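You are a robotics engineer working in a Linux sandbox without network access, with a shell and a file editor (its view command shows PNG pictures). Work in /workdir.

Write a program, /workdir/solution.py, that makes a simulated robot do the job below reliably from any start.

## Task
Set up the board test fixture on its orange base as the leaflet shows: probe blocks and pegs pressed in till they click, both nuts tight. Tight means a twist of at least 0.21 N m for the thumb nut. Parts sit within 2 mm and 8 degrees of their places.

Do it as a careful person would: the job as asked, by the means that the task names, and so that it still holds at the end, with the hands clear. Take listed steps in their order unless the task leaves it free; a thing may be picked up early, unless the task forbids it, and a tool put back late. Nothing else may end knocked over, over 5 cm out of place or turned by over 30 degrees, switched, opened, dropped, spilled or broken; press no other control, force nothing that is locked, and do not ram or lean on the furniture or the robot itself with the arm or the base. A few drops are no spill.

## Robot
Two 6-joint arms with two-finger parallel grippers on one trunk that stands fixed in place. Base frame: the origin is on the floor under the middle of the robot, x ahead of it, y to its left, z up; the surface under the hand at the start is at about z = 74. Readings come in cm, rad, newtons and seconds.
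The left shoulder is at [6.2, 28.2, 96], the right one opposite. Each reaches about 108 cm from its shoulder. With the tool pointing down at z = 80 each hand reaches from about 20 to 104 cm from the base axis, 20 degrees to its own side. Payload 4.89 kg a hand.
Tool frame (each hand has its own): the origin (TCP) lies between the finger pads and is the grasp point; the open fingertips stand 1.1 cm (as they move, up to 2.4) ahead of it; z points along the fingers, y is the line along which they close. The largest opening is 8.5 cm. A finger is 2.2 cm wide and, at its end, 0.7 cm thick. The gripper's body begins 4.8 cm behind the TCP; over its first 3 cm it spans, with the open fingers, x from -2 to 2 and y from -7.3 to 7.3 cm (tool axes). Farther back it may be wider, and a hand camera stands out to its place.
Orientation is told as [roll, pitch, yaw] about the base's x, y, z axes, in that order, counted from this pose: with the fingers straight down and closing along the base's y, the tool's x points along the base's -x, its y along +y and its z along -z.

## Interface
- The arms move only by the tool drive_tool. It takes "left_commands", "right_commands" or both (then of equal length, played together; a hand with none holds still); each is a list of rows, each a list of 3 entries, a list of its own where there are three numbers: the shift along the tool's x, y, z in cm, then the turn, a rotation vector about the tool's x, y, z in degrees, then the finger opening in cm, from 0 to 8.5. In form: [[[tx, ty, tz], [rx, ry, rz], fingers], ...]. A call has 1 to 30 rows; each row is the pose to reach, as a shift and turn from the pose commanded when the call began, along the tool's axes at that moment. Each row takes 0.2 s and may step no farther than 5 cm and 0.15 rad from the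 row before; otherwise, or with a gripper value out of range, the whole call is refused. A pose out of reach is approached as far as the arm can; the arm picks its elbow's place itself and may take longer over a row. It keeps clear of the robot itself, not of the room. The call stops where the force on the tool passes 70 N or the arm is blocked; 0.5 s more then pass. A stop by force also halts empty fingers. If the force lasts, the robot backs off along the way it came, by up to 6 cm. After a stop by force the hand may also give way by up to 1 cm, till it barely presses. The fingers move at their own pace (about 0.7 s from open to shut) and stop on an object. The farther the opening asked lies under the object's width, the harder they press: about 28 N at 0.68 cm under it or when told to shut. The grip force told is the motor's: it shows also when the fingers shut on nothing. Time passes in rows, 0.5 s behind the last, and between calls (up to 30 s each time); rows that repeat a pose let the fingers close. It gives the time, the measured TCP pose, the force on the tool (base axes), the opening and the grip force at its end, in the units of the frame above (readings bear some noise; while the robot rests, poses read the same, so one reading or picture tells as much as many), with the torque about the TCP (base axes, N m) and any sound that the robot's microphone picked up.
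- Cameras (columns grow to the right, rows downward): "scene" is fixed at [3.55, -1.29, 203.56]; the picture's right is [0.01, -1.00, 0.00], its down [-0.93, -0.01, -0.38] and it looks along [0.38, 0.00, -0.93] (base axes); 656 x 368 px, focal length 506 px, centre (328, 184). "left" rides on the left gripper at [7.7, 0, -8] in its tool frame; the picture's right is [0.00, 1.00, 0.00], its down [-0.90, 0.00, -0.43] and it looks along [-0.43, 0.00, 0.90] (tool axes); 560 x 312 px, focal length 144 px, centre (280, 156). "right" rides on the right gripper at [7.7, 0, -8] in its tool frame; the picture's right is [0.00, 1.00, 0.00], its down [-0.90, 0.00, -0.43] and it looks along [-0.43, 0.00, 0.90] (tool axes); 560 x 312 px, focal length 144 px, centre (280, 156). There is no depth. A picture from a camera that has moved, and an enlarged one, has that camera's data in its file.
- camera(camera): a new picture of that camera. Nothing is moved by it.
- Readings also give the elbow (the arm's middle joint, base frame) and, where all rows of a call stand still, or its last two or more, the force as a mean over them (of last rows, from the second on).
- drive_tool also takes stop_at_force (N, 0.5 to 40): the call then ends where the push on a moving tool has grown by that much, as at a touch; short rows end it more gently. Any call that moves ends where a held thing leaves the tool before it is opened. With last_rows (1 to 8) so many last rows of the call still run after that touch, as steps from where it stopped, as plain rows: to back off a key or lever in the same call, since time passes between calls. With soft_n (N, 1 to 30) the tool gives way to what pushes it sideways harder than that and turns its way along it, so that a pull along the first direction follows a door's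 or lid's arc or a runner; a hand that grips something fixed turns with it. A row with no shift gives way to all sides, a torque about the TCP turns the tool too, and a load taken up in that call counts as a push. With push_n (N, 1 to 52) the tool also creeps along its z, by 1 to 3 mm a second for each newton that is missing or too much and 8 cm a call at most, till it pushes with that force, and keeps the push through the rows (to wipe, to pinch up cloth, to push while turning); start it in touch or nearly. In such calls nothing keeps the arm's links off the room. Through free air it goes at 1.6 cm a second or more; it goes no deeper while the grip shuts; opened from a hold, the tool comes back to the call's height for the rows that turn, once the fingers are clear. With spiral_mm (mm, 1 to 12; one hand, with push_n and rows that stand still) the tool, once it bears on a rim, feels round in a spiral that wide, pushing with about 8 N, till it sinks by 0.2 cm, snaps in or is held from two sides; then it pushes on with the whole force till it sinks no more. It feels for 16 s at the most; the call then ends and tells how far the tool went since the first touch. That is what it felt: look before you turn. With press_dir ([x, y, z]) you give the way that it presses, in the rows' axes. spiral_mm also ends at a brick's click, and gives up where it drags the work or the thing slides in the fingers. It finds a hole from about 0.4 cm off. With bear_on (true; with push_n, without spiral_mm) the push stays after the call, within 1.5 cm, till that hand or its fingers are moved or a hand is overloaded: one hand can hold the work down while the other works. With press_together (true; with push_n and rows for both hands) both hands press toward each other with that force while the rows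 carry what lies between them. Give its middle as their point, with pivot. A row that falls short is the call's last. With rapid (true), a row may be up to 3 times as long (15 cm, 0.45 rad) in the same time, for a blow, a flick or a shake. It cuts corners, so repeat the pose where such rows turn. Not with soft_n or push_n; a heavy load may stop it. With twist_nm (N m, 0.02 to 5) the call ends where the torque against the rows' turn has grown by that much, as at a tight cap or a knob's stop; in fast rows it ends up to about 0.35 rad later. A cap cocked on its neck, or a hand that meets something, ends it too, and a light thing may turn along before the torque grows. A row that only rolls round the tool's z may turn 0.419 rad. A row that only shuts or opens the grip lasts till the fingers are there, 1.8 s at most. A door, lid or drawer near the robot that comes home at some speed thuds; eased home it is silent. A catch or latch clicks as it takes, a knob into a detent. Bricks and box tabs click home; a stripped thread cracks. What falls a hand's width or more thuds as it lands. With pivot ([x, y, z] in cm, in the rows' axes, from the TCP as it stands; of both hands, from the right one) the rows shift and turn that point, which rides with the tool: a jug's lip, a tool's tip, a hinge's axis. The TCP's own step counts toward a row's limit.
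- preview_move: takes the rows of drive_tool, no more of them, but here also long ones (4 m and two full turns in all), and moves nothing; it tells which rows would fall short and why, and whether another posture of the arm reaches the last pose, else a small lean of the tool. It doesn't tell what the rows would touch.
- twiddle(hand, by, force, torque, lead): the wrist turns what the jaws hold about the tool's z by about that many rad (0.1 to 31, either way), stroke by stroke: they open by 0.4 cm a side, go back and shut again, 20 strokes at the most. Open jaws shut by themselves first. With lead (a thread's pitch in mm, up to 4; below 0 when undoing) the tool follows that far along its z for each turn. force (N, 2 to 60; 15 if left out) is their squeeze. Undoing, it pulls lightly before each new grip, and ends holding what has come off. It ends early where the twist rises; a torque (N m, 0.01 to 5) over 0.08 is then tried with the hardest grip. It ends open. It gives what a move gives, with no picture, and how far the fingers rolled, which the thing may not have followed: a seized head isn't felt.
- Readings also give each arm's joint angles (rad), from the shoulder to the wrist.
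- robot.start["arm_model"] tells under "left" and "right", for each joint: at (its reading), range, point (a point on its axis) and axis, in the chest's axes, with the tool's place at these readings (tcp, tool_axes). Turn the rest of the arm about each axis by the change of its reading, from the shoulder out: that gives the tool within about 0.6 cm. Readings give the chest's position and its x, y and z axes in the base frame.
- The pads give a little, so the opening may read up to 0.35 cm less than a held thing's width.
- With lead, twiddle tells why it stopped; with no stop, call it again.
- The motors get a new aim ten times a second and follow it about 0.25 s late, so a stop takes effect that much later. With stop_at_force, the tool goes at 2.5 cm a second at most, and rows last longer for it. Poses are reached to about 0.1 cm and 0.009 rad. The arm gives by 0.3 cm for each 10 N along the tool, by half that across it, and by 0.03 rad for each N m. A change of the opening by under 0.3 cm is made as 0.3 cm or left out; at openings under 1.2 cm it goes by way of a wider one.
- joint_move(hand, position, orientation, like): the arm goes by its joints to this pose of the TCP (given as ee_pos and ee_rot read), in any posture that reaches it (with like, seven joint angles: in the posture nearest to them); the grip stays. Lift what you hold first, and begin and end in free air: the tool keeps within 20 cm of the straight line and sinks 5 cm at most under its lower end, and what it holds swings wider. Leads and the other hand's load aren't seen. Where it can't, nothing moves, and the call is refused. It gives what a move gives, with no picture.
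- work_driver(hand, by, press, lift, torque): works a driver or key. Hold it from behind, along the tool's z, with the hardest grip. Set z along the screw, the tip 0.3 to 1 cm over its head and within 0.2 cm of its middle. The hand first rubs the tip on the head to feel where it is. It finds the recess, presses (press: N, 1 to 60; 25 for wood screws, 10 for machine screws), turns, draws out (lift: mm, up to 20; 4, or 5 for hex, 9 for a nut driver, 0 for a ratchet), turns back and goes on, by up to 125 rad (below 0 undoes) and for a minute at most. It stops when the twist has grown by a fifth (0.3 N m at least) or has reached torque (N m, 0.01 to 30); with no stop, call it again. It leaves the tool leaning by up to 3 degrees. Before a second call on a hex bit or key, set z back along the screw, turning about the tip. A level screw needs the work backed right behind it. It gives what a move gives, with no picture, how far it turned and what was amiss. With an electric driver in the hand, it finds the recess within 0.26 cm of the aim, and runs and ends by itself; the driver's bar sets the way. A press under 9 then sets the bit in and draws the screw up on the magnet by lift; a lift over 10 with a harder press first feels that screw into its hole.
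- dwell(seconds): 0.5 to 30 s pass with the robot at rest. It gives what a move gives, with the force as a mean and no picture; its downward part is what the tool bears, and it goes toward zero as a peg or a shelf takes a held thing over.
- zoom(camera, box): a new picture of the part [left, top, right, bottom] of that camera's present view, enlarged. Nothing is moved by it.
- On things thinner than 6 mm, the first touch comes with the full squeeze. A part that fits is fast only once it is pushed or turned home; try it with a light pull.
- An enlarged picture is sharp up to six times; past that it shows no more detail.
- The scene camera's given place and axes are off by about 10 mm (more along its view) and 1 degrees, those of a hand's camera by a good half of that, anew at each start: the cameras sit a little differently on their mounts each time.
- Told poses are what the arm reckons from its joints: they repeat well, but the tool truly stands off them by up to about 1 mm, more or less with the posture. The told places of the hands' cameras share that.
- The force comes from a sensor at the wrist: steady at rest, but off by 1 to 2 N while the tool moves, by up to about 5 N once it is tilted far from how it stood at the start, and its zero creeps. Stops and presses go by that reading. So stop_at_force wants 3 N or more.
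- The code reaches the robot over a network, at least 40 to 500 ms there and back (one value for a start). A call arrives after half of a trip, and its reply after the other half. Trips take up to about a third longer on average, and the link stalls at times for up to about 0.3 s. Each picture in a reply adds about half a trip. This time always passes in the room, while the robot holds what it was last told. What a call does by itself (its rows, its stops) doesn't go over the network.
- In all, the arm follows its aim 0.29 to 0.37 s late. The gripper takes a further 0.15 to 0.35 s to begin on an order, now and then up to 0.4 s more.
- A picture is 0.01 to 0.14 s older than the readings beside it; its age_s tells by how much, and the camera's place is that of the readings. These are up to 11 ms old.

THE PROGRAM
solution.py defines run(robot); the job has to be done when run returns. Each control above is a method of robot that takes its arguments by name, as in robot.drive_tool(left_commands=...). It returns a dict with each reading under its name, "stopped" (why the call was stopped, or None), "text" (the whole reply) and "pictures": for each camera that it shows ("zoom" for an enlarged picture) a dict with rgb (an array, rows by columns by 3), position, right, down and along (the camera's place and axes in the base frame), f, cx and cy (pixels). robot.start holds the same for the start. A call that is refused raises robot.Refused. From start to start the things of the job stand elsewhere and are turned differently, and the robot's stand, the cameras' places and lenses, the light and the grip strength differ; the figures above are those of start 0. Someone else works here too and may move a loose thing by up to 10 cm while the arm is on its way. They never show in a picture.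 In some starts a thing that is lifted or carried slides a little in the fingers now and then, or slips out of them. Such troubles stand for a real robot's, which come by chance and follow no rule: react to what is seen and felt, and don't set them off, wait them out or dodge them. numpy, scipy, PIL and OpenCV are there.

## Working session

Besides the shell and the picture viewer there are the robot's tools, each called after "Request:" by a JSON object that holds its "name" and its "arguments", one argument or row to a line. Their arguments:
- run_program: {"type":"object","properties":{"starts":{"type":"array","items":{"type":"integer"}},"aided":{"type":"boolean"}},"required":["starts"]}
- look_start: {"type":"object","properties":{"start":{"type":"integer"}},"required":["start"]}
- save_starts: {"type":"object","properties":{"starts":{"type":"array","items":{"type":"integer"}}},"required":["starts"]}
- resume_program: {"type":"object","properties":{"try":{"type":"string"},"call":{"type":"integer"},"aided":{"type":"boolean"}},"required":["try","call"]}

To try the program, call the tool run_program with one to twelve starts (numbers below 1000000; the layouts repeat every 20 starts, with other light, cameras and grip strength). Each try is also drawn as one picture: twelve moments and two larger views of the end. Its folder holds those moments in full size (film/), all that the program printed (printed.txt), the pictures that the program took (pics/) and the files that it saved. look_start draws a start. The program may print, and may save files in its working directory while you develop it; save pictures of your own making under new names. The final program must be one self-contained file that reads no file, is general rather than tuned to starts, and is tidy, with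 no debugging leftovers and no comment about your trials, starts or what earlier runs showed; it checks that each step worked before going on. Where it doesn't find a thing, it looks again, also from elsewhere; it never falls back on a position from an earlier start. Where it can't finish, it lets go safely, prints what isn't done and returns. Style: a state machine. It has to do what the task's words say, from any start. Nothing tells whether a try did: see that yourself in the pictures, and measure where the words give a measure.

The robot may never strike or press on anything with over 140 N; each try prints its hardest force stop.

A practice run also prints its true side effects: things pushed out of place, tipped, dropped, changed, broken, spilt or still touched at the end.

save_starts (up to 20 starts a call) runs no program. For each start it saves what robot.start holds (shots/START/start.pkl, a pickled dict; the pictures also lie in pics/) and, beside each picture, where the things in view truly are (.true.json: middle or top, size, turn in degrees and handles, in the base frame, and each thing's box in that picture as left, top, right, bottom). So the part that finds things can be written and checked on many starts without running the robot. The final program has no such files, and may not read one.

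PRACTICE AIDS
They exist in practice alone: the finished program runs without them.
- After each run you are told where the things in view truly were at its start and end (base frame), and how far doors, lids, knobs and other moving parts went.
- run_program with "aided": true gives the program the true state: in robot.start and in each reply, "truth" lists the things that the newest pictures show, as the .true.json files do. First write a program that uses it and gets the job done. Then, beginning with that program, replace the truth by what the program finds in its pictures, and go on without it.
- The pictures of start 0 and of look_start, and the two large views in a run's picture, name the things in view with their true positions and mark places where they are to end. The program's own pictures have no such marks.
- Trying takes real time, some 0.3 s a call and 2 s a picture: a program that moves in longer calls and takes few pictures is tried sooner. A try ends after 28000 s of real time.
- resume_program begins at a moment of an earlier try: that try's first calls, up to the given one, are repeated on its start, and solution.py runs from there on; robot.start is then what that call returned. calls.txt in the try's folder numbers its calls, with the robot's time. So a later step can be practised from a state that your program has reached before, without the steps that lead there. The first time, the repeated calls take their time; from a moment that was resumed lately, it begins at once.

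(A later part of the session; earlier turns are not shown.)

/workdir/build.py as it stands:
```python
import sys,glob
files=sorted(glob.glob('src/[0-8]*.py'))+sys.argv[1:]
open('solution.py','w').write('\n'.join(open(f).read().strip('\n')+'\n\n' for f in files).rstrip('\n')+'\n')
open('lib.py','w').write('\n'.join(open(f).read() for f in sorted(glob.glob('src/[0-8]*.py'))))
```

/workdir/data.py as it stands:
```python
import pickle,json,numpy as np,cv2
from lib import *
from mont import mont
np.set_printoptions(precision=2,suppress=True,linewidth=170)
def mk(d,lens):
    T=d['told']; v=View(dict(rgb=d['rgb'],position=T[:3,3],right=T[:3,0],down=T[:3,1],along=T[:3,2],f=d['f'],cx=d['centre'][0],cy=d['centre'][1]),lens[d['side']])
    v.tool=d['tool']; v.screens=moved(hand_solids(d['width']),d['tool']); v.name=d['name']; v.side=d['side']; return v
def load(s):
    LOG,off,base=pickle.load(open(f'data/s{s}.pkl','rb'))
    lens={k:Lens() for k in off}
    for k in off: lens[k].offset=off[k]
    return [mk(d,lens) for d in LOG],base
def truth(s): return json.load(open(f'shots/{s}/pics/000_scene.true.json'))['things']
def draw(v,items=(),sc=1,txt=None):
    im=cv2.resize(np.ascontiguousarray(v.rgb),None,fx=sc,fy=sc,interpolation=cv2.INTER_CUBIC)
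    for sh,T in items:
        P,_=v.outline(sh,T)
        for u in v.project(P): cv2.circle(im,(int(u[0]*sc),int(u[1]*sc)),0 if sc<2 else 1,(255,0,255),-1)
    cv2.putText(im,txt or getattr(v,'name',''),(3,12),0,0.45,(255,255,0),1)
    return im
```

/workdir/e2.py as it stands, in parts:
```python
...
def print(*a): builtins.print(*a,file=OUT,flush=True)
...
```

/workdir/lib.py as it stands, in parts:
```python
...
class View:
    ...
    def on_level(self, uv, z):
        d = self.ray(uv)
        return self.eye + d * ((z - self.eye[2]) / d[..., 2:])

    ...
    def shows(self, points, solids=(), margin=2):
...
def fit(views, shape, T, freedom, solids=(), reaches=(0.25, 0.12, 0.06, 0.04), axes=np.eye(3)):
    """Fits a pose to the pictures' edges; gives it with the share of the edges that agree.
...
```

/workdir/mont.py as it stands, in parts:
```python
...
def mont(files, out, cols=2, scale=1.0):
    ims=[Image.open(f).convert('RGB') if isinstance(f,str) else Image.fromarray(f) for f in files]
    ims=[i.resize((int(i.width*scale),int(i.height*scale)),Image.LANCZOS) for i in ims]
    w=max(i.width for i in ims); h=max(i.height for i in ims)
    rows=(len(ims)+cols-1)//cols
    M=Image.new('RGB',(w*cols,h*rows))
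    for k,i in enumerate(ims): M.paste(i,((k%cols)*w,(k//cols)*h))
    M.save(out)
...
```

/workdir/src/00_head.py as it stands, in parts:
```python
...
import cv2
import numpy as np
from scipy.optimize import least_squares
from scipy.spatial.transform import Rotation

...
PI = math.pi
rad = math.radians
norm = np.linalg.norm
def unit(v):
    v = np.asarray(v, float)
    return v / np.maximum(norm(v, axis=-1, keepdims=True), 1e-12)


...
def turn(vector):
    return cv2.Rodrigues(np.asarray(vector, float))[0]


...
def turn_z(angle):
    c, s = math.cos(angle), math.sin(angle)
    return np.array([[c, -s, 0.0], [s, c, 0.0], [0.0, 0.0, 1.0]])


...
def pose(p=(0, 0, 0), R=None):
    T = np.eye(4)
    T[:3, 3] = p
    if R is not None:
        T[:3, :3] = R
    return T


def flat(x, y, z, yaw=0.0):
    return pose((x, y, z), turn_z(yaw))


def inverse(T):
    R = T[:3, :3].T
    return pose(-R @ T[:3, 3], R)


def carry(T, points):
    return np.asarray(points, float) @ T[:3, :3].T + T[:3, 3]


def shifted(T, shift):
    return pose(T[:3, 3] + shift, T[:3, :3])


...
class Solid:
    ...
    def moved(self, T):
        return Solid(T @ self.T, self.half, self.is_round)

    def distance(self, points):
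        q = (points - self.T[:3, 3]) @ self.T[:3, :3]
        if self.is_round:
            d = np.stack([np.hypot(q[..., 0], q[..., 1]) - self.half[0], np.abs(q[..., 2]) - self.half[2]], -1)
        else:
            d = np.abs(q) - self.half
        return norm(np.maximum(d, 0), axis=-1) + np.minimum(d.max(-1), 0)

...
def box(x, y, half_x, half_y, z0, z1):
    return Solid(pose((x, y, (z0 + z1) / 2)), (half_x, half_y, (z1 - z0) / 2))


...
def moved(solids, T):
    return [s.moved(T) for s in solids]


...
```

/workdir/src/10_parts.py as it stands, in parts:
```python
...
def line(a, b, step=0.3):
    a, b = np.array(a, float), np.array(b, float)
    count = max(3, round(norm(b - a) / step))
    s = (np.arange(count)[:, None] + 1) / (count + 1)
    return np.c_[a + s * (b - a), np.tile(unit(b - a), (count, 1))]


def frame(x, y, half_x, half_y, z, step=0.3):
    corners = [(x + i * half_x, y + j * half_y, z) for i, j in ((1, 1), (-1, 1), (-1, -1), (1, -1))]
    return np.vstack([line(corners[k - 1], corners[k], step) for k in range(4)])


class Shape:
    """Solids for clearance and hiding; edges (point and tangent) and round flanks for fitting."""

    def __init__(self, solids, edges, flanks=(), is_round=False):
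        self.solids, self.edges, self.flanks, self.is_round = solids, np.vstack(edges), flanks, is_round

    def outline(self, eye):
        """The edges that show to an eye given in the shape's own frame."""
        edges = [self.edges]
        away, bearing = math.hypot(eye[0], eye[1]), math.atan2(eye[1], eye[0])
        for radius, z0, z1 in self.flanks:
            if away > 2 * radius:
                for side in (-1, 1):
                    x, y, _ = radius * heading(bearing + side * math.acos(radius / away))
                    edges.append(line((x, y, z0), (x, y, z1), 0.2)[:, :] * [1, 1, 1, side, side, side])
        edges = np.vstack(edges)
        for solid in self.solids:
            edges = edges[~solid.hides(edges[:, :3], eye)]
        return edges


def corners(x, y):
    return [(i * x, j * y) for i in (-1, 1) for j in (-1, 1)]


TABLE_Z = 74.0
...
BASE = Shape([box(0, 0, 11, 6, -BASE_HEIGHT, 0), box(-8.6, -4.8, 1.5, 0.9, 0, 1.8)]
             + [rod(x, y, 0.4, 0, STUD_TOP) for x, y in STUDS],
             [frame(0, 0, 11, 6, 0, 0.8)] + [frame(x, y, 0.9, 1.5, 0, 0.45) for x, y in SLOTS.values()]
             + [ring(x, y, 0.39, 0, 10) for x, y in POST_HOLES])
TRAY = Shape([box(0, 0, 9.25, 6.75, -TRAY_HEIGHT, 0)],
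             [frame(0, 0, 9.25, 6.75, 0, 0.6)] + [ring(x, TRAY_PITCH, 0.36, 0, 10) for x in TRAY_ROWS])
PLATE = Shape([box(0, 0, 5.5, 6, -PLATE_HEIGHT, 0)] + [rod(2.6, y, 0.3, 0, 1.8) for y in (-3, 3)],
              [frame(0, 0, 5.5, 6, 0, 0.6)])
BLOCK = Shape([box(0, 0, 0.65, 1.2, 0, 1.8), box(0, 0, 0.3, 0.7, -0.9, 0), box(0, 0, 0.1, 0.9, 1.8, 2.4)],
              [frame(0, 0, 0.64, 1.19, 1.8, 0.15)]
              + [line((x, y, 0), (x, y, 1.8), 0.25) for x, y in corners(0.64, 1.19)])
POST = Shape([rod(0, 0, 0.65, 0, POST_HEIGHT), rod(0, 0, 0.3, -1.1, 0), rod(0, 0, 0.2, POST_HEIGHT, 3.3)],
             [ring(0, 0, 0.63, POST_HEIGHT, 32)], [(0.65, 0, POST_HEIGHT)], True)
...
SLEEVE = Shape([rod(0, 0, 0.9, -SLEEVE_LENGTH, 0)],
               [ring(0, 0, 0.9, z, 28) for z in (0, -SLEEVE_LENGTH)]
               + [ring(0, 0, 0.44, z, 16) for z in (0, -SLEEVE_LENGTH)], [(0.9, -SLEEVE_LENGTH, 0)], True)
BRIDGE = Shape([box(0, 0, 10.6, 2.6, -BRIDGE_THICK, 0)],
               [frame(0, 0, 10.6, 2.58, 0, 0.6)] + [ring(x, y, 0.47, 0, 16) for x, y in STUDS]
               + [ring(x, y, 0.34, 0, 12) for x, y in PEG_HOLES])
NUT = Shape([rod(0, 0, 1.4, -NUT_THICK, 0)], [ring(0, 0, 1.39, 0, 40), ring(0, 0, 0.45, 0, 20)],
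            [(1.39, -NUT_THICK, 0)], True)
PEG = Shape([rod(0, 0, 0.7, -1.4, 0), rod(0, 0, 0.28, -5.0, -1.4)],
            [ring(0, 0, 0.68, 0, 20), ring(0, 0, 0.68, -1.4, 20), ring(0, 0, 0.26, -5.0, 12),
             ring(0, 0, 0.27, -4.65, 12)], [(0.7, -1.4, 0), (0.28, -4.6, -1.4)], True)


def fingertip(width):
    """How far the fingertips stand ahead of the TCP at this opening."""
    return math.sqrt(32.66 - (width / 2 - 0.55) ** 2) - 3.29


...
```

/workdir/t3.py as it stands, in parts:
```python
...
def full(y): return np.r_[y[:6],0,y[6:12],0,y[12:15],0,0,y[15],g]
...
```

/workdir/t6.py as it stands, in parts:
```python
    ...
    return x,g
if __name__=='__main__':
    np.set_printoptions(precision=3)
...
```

View /workdir/v/a.png

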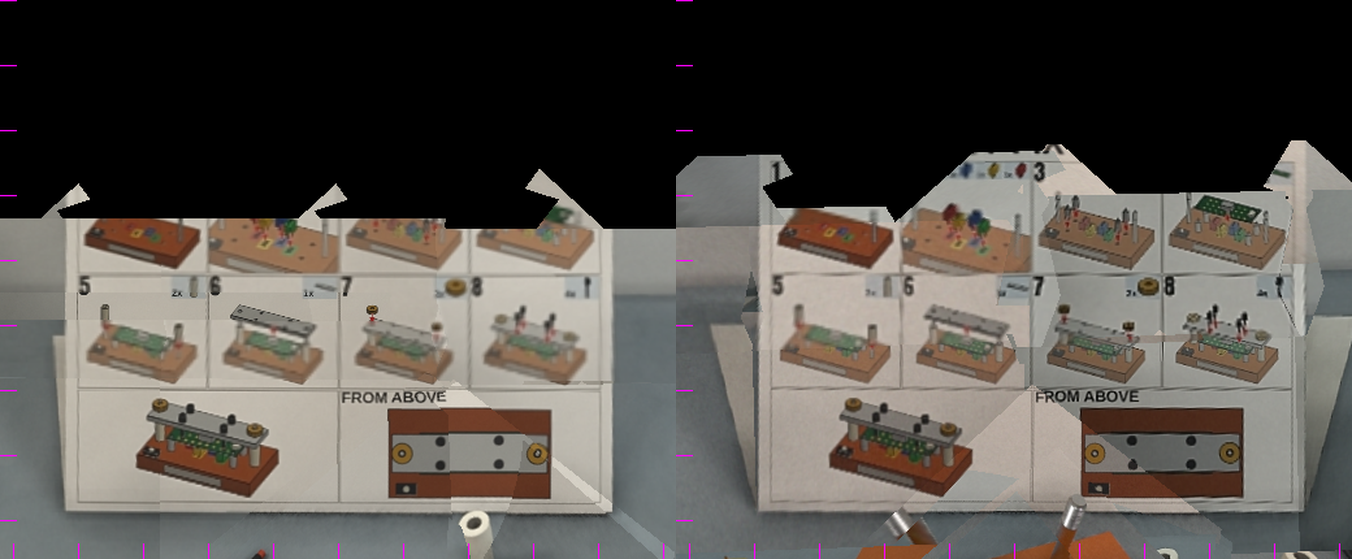

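```bash
cd /workdir && python - <<'EOF'
s=open('src/10_parts.py').read()
i=s.index('class Shape:'); j=s.index('    def outline')
s=s[:i]+'''class Shape:
    """Solids for clearance and hiding; edges (point and tangent) and round flanks for fitting."""

    def __init__(self, solids, edges, flanks=()):
        self.solids, self.edges, self.flanks = solids, np.vstack(edges), flanks
        self.corners = np.vstack([solid.corners() for solid in solids])
        self.middle = (self.corners.min(0) + self.corners.max(0)) / 2

'''+s[j:]
s=s.replace(", True)\nBOARD",")\nBOARD").replace("0)], True)\nBRIDGE","0)])\nBRIDGE").replace("0)], True)\nPEG","0)])\nPEG").replace("-1.4)], True)","-1.4)])")
s=s.replace('''

def fingertip''','''
LEAFLET_LEAN = rad(30)
LEAFLET = Shape([box(16, 0, 15.4, 21, -0.8, 0)],
                [line((x, -half, 0), (x, half, 0), 1.0) for x, half in ((0.7, 21), (1.4, 20), (10.2, 20))]
                + [line((0.7, y, 0), (12, y, 0), 0.6) for y in (-21, 21)] + [frame(5.15, -9.9, 3.45, 6.25, 0, 0.8)])


def fingertip''',1)
open('src/10_parts.py','w').write(s)
s=open('src/00_head.py').read()
s=s.replace('''    def distance(self, points):''','''    def corners(self):
        return carry(self.T, np.array(list(itertools.product((-1, 1), repeat=3))) * self.half)

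    def distance(self, points):''')
s=s.replace("import numpy as np\n","import numpy as np\nfrom scipy import fft\n")
open('src/00_head.py','w').write(s)
s=open('src/30_find.py').read()
s+='''

class Chart:
    """A grid over a part of the bench, on which pictures are laid as seen from above."""

    def __init__(self, low, high, pitch=0.15):
        self.low, self.pitch = np.array(low[:2], float), pitch
        x, y = (np.arange(low[k], high[k], pitch) for k in (0, 1))
        self.xy = np.stack(np.meshgrid(x, y, indexing="ij"), -1)
        self.size = self.xy.shape[:2]

    def cells(self, points):
        return np.round((np.asarray(points)[..., :2] - self.low) / self.pitch).astype(int)

    def covers(self, points):
        """The cells under the points' hull."""
        mask = np.zeros(self.size, np.uint8)
        cv2.fillConvexPoly(mask, cv2.convexHull(self.cells(points)[:, ::-1].astype(np.int32)), 1)
        return mask > 0

    def ground(self, supports):
        """The height of what a thing would rest on, for each cell."""
        z = np.full(self.size, TABLE_Z)
        for solid in supports:
            points = solid.corners()
            z = np.where(self.covers(points), np.maximum(z, points[:, 2].max()), z)
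        return z

    def layers(self, views, z, solids):
        """For each view that shows some of the surface z: its window, colours and weights."""
        points = np.dstack([self.xy, np.broadcast_to(z, self.size)])
        coarse = points[::5, ::5]
        for view in views:
            seen = view.shows(coarse.reshape(-1, 3), solids, 6).reshape(coarse.shape[:2])
            if seen.sum() > 20:
                weight = seen * (unit(view.eye - coarse)[..., 2] ** 2 * view.f / norm(view.eye - coarse, axis=-1)) ** 2
                weight = cv2.erode(weight.astype(np.float32), np.ones((2, 2)))
                i, j = np.nonzero(seen)
                window = np.s_[5 * i.min():5 * i.max() + 1, 5 * j.min():5 * j.max() + 1]
                yield window, view.colours(points[window]), weight.repeat(5, 0).repeat(5, 1)[window]

    def edge_field(self, views, z, solids):
        """The edges on the surface z as complex numbers: strength, and twice the normal's angle."""
        field, total = np.zeros(self.size, np.complex64), np.zeros(self.size, np.float32)
        for window, colours, weight in self.layers(views, z, solids):
            image = cv2.GaussianBlur(np.sqrt(colours + 0.02), (0, 0), 0.6)
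            slope = cv2.Sobel(image, cv2.CV_32F, 0, 1) + 1j * cv2.Sobel(image, cv2.CV_32F, 1, 0)
            edge = (slope ** 2).mean(2)
            step = np.sqrt(np.abs(edge)) / 3
            field[window] += weight * edge / (9 * (step + 1e-6) * (step + 0.05))
            total[window] += weight
        return field / np.maximum(total, 1e-6)


def sweep(chart, views, shape, rest, yaws, ground, solids, count):
    """The poses that best match the pictures' edges, of a shape that rests as given at any place and yaw."""
    middle = carry(rest, shape.middle)
    edges = shape.outline(carry(inverse(rest), middle + (0, 0.01, 500)))
    points, tangents = carry(rest, edges[:, :3]), edges[:, 3:] @ rest[:3, :3].T
    level = np.median(points[:, 2])
    keep = (np.abs(points[:, 2] - level) < 0.7) & (np.abs(tangents[:, 2]) < 0.9)
    points, angles = points[keep] - middle, np.arctan2(tangents[keep, 1], tangents[keep, 0])
    size = [fft.next_fast_len(n) for n in chart.size]
    spectrum = fft.fft2(chart.edge_field(views, ground + level, solids), size)
    best, best_yaw = np.zeros(size, np.float32), np.zeros(size, np.float32)
    for yaw in yaws:
        pattern = np.zeros(size, np.complex64)
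        cells = np.round((points @ turn_z(yaw).T)[:, :2] / chart.pitch).astype(int) % size
        np.add.at(pattern, tuple(cells.T), -np.exp(2j * (angles + yaw)) / len(angles))
        score = fft.ifft2(spectrum * fft.fft2(pattern).conj()).real
        best_yaw[score > best] = yaw
        best = np.maximum(best, score)
    best = best[:chart.size[0], :chart.size[1]]
    peaks = np.argwhere((best == cv2.dilate(best, np.ones((7, 7)))) & (best > 0.15))
    peaks = peaks[np.argsort(-best[tuple(peaks.T)])][:count]
    return [(float(best[i, j]), flat(*chart.xy[i, j], ground[i, j], best_yaw[i, j]) @ shifted(rest, -middle * (1, 1, 0)))
            for i, j in peaks]
'''
open('src/30_find.py','w').write(s)
EOF
python build.py; cat > t15.py <<'EOF'
from data import *
import sys,time
def balance(V,b):
    bx,by=b[:2,3]
    G=np.array([(bx+x,by+y,74) for x in np.arange(-20,12,1.) for y in np.arange(-34,36,1.)])
    for h in('left','right'):
        W=[v for v in V if v.side==h and v.name=='survey']
        c=np.vstack([v.colours(G[v.shows(G)]) for v in W]); ch=c/c.mean(1,keepdims=True)
        ok=norm(ch-np.median(ch,0),axis=1)<0.05
        W[0].lens.gains=(W[0].lens.gains*np.array([0.97,1.01,1.02])/np.median(c[ok],0)).astype(np.float32)
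def lie(p,deg): return pose((0,0,p),turn((0,-rad(deg),0)))
if __name__=='__main__':
  for s in map(int,sys.argv[1:]):
    V,b=load(s); balance(V,b); W=[v for v in V if v.name=='survey']; bx,by=b[:2,3]
    ch=Chart((bx-32,by-48),(bx+26,by+50)); sol=moved(BASE.solids,b); tr=truth(s)
    g=ch.ground([])
    def rep(name,shape,rest,yaws,g,n,tn=None):
        t0=time.time(); r=sweep(ch,W,shape,rest,yaws,g,sol,n)
        C=[np.array(t['centre']) for t in tr if tn and tn in t['name']]
        print(' ',name,'%.1fs'%(time.time()-t0),' '.join(('*' if any(norm((carry(T,shape.middle)-c)[:2])<0.6 for c in C) else '')+'%.2f'%sc for sc,T in r)); return r
    print(s)
    tray=rep('tray',TRAY,pose((0,0,3.9)),np.arange(0,2*PI,rad(3)),g,3)[0][1]
    rep('bridge',BRIDGE,pose((0,0,2.8)),np.arange(0,PI,rad(2)),g,3,'bridge')
    plate=rep('plate',PLATE,pose((0,0,0.8)),np.arange(0,PI,rad(3)),g,3)[0][1]
    g=ch.ground([BASE.solids[0].moved(b),TRAY.solids[0].moved(tray),PLATE.solids[0].moved(plate)])
    rep('peg',PEG,lie(0.866,83),np.arange(0,2*PI,rad(7.5)),g,9,'peg')
    rep('sleeve',SLEEVE,pose((0,0,5.2)),[0],g,5,'sleeve')
    rep('sleeveL',SLEEVE,lie(0.9,90),np.arange(0,PI,rad(7.5)),g,5,'sleeve')
    rep('nut',NUT,pose((0,0,1.4)),[0],g,5)
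    rep('post',POST,pose(),[0],g,9,'post')
    rep('block',BLOCK,pose(),np.arange(0,PI,rad(10)),g,9,'block')
EOF
python t15.py 0 4 13 19 17 12
```

```text
0
  tray 0.8s 0.85 0.45 0.41
  bridge 0.7s *0.85 0.39 0.38
  plate 0.5s 0.55 0.39 0.38
  peg 0.4s 0.59 *0.55 *0.54 *0.53 0.37 0.35 0.34 0.34 0.34
  sleeve 0.2s *0.86 *0.85 0.46 0.40 0.38
  sleeveL 0.4s 0.54 0.53 0.49 0.49 0.48
  nut 0.3s 0.84 0.82 0.40 0.39 0.38
  post 0.3s 0.72 0.71 *0.62 *0.56 *0.52 0.52 0.52 0.50 0.49
  block 0.3s *0.69 *0.68 *0.68 *0.63 0.52 0.49 0.46 0.42 0.42
4
  tray 0.6s 0.76 0.41 0.40
  bridge 0.5s *0.85 0.40 0.38
  plate 0.5s 0.60 0.41 0.38
  peg 0.4s *0.59 *0.56 *0.56 0.54 0.49 0.48 0.46 0.42 0.35
  sleeve 0.2s *0.82 0.44 0.44 0.39 0.37
  sleeveL 0.4s *0.76 0.52 0.52 0.51 0.51
  nut 0.3s 0.80 0.80 0.40 0.39 0.38
  post 0.2s 0.69 0.66 0.52 0.50 *0.49 0.49 0.48 *0.48 0.48
  block 0.3s *0.63 *0.62 *0.62 *0.60 0.53 0.50 0.50 0.44 0.42
13
  tray 0.7s 0.75 0.42 0.41
  bridge 0.6s *0.82 0.38 0.38
  plate 0.5s 0.56 0.49 0.47
  peg 0.5s *0.59 0.59 *0.58 *0.56 0.46 0.43 0.42 0.39 0.37
  sleeve 0.3s *0.87 0.67 0.42 0.40 0.39
  sleeveL 0.3s *0.76 0.52 0.49 0.47 0.47
  nut 0.3s 0.92 0.84 0.41 0.40 0.39
  post 0.3s 0.83 0.81 0.65 0.60 0.51 *0.50 0.48 0.47 *0.46
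  block 0.3s *0.71 *0.70 *0.67 *0.63 0.53 0.52 0.51 0.48 0.47
19
  tray 0.7s 0.84 0.44 0.43
  bridge 0.5s *0.84 0.40 0.39
  plate 0.5s 0.47 0.37 0.36
  peg 0.4s 0.63 *0.60 *0.57 *0.57 0.36 0.35 0.35 0.34 0.34
  sleeve 0.2s *0.83 0.47 0.44 0.39 0.39
  sleeveL 0.3s *0.55 0.53 0.53 0.51 0.50
  nut 0.3s 0.84 0.82 0.40 0.40 0.38
  post 0.3s 0.80 0.70 0.57 0.56 0.54 *0.52 0.52 0.50 *0.49
  block 0.3s *0.68 *0.68 *0.67 *0.65 0.50 0.48 0.47 0.43 0.42
17
  tray 0.8s 0.80 0.46 0.44
  bridge 0.6s *0.80 0.39 0.38
  plate 0.5s 0.53 0.46 0.38
  peg 0.5s *0.65 *0.62 *0.61 0.53 0.37 0.36 0.35 0.34 0.34
  sleeve 0.3s *0.84 *0.82 0.52 0.45 0.41
  sleeveL 0.4s 0.54 0.49 0.49 0.47 0.47
  nut 0.3s 0.83 0.82 0.43 0.42 0.40
  post 0.3s 0.82 0.74 *0.62 0.60 0.56 0.56 0.55 0.55 *0.54
  block 0.3s *0.69 *0.66 *0.65 *0.64 0.52 0.46 0.45 0.45 0.42
12
  tray 0.7s 0.83 0.46 0.40
  bridge 0.6s *0.88 0.39 0.39
  plate 0.5s 0.51 0.39 0.39
  peg 0.5s *0.60 *0.56 0.47 0.43 0.41 *0.40 0.35 0.35 0.35
  sleeve 0.3s *0.87 *0.86 0.42 0.41 0.41
  sleeveL 0.4s 0.53 0.52 0.50 0.50 0.49
  nut 0.3s 0.85 0.74 0.41 0.41 0.40
  post 0.2s 0.67 0.66 0.58 *0.55 0.54 0.53 *0.52 0.51 *0.50
  block 0.3s *0.70 *0.69 *0.68 *0.65 0.52 0.52 0.51 0.46 0.46
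```

```bash
cd /workdir && cat > t16.py <<'EOF'
from t15 import *
ims=[]
for s in map(int,sys.argv[1:]):
    V,b=load(s); balance(V,b); W=[v for v in V if v.name=='survey']; bx,by=b[:2,3]
    ch=Chart((bx-30,by-48),(bx+30,by+56),0.25)
    acc=np.zeros(ch.size+(3,)); tot=np.zeros(ch.size)
    for w,c,wt in ch.layers(W,74.0,[]):
        acc[w]+=c*wt[...,None]**3; tot[w]+=wt**3
    m=acc/np.maximum(tot,1e-9)[...,None]
    im=np.clip(m*120,0,255).astype(np.uint8)[::-1,::-1].copy(); cv2.putText(im,str(s),(3,14),0,0.5,(255,255,0),1)
    ims.append(im)
mont(ims,'v/a.png',4,1)
EOF
python t16.py $(seq 0 19)
```

```text
(no output)
```

View /workdir/v/a.png

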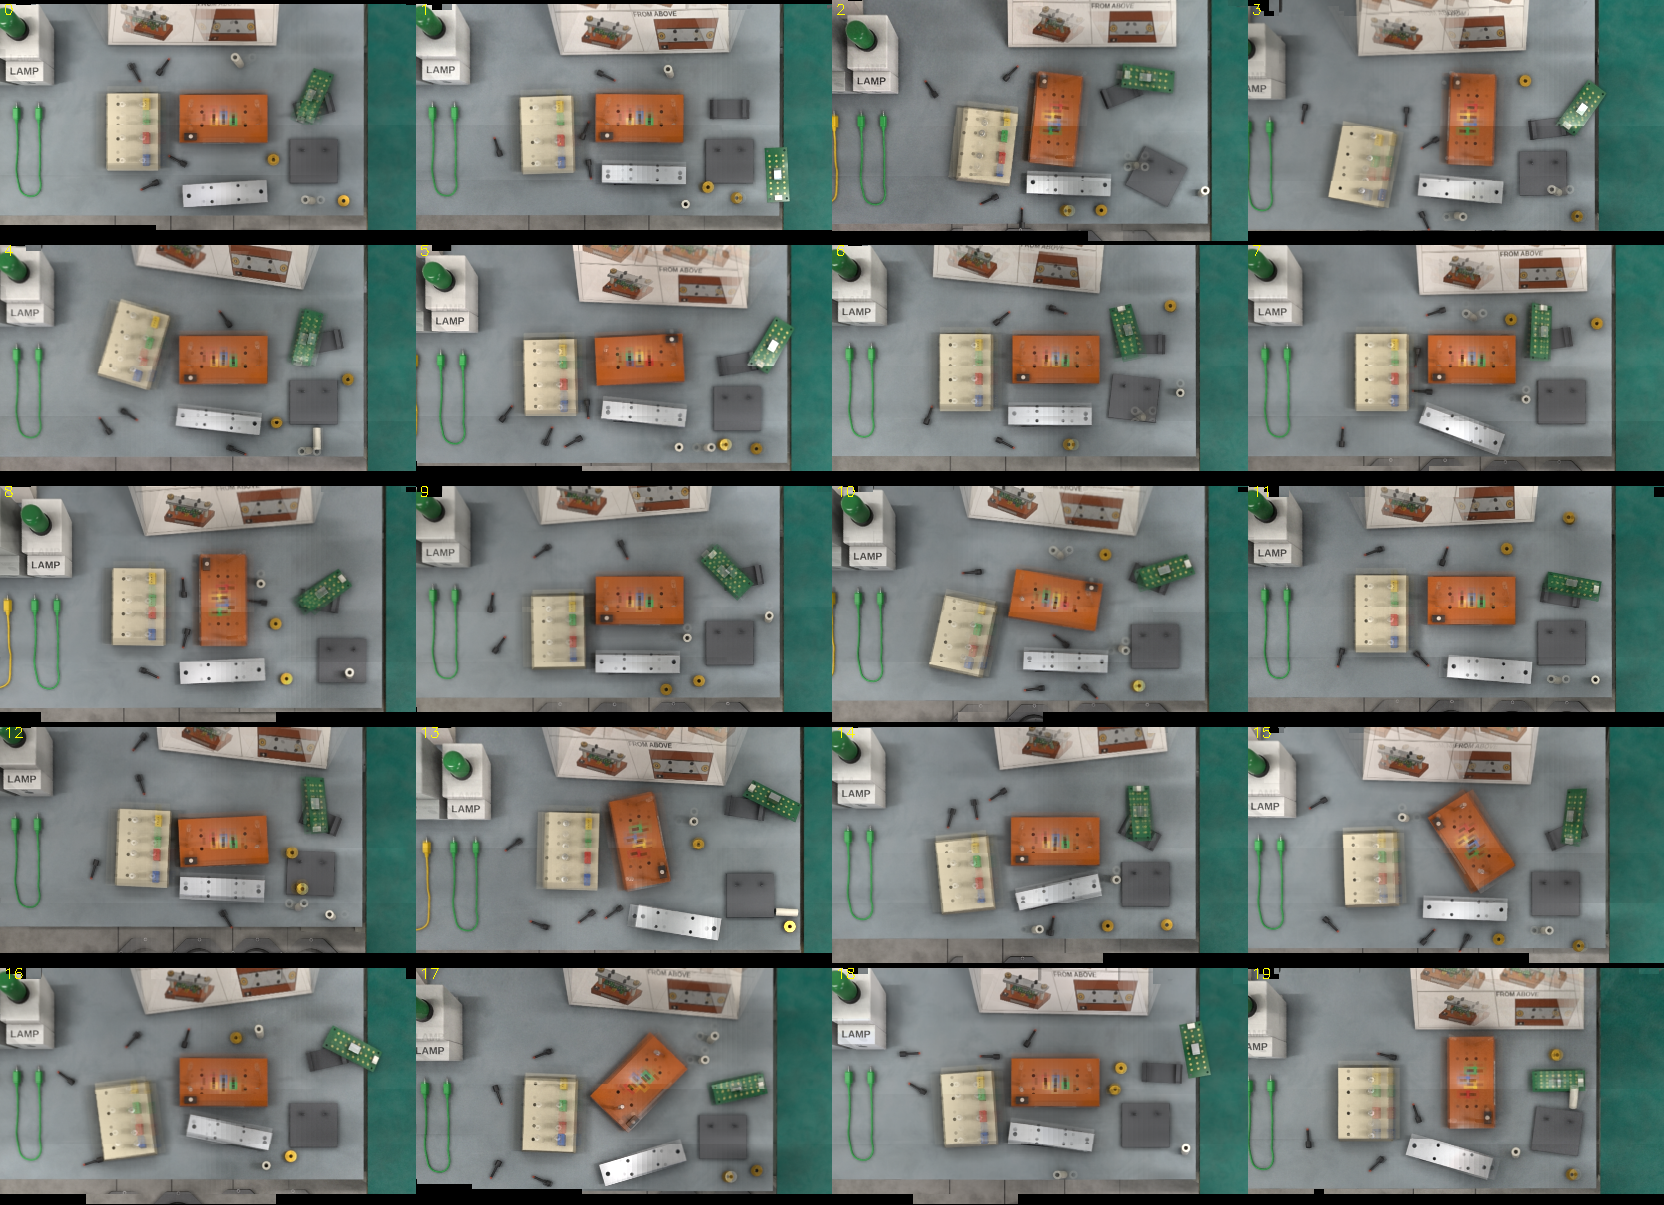

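```bash
cd /workdir && cat > t17.py <<'EOF'
from t15 import *
V,b=load(1); balance(V,b); W=[v for v in V if v.name=='survey']; bx,by=b[:2,3]
ims=[]
def grid(v,T,z,hx,hy,res=0.04):
    xs=np.arange(-hx,hx,res); ys=np.arange(hy,-hy,-res)
    G=carry(T,np.stack([*np.meshgrid(xs,ys),np.full((len(ys),len(xs)),z)],-1))
    im=np.clip(v.colours(G)*150,0,255).astype(np.uint8)
    for k in range(-int(hx),int(hx)+1): u=int((k+hx)/res); cv2.line(im,(u,0),(u,10 if k else 20),(255,0,255),1)
    for k in range(-int(hy),int(hy)+1): u=int((hy-k)/res); cv2.line(im,(0,u),(10 if k else 20,u),(255,0,255),1)
    return im
c=np.array([bx+2.2,by-22.4,74]); T=flat(*c,-PI/2)
vs=sorted([v for v in W if v.shows(c)[0]],key=lambda v:norm(v.eye-c))
for v in vs[:2]:
    print(v.eye-c)
    for z in (0.4,1.8): ims.append(grid(v,T,z,7,7))
ch=Chart((bx-32,by-48),(bx+26,by+50))
pl=sweep(ch,W,PLATE,pose((0,0,0.8)),np.arange(0,PI,rad(3)),ch.ground([]),[],1)[0][1]
vs=sorted([v for v in W if v.shows(pl[:3,3])[0]],key=lambda v:norm(v.eye-pl[:3,3]))
pl,sh=fit(vs,PLATE,pl,(1,1,1,0,0,.2),reaches=(.5,.3,.2)); print(pl,sh)
ims.append(grid(vs[0],pl,0,7,7))
d=pickle.load(open('runs/009_start0/log.pkl','rb'))[7]
V,b=load(0); v=mk(d,{'left':[x for x in V if x.side=='left'][0].lens})
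a=v.on_level(np.array([[395,45],[535,185.]]),77.85); print(a)
T=flat(*a.mean(0),math.atan2(*(a[1]-a[0])[1::-1])); ims.append(grid(v,T,0,3.5,3.5,0.02))
mont(ims,'v/a.png',3,1.3)
EOF
python t17.py
```

```text
[ 1.59 -8.46 32.73]
[ 1.53 11.55 32.73]
[[  1.     0.     0.    58.13]
 [ -0.     1.     0.   -19.64]
 [  0.     0.     1.    74.91]
 [  0.     0.     0.     1.  ]] 0.8256578947368421
[[67.92  6.26 77.85]
 [70.83  3.33 77.85]]
```

View /workdir/v/a.png

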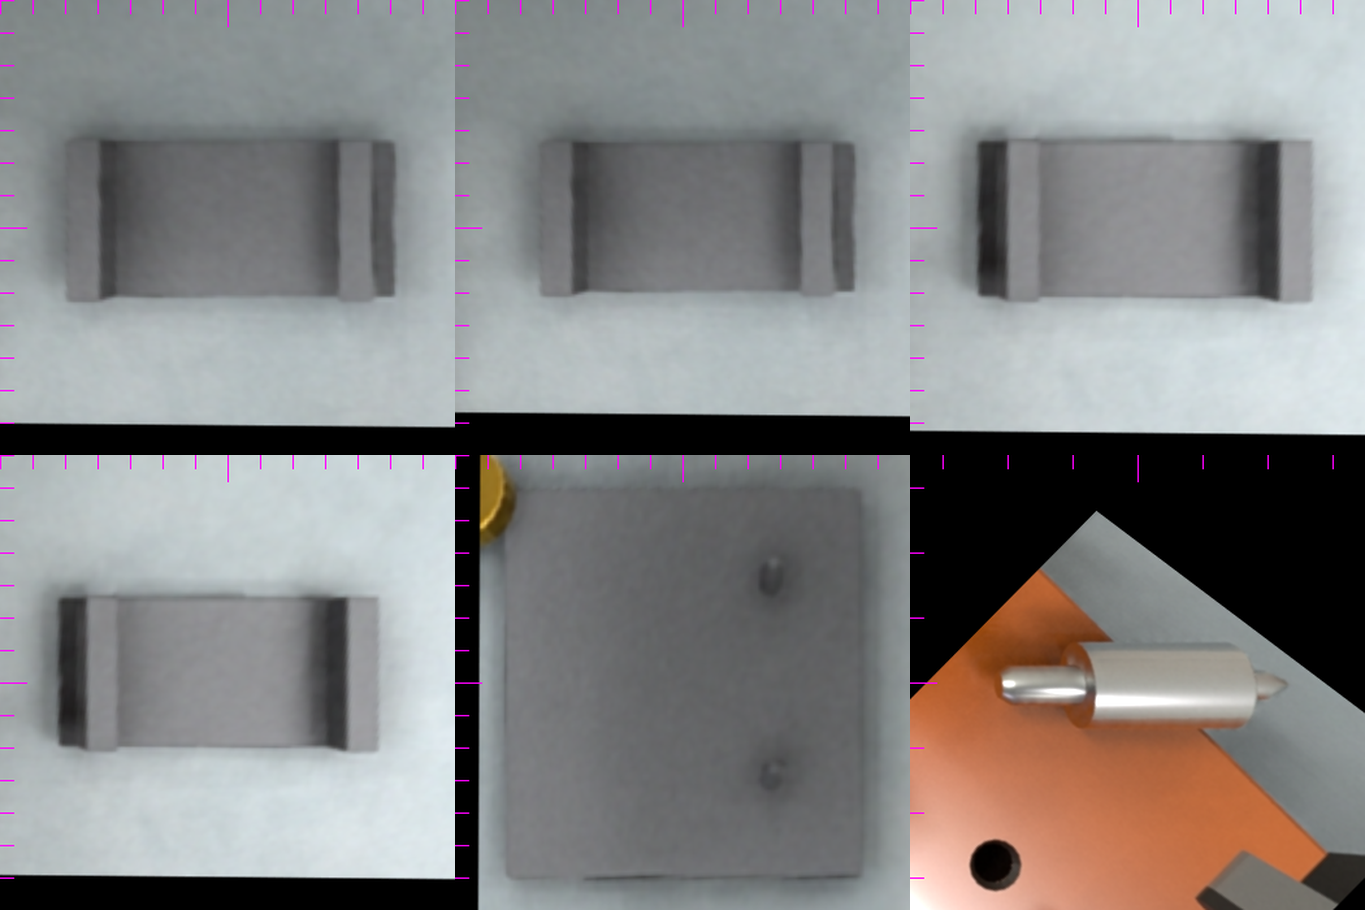

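```bash
cd /workdir && ls && wc -l src/*.py && cat build.py
```

```text
build.py
cal004.pkl
data
data.py
dbg.py
e1.py
e2.py
explib.py
lib.py
meas.py
mont.py
pics
runs
sh.py
shots
show.py
solution.py
src
start0
t1.py
t10.py
t11.py
t12.py
t13.py
t14.py
t15.py
t16.py
t17.py
t2.py
t3.py
t4.py
t5.py
t6.py
t7.py
t8.py
t9.py
v
x1.py
x2.py
x3.py
x4.py
x5.py
x6.py
x7.py
x8.py
  171 src/00_head.py
  126 src/10_parts.py
  209 src/20_vision.py
  130 src/30_find.py
  193 src/40_arm.py
  829 total
import sys,glob
files=sorted(glob.glob('src/[0-8]*.py'))+sys.argv[1:]
open('solution.py','w').write('\n'.join(open(f).read().strip('\n')+'\n\n' for f in files).rstrip('\n')+'\n')
open('lib.py','w').write('\n'.join(open(f).read() for f in sorted(glob.glob('src/[0-8]*.py'))))
```

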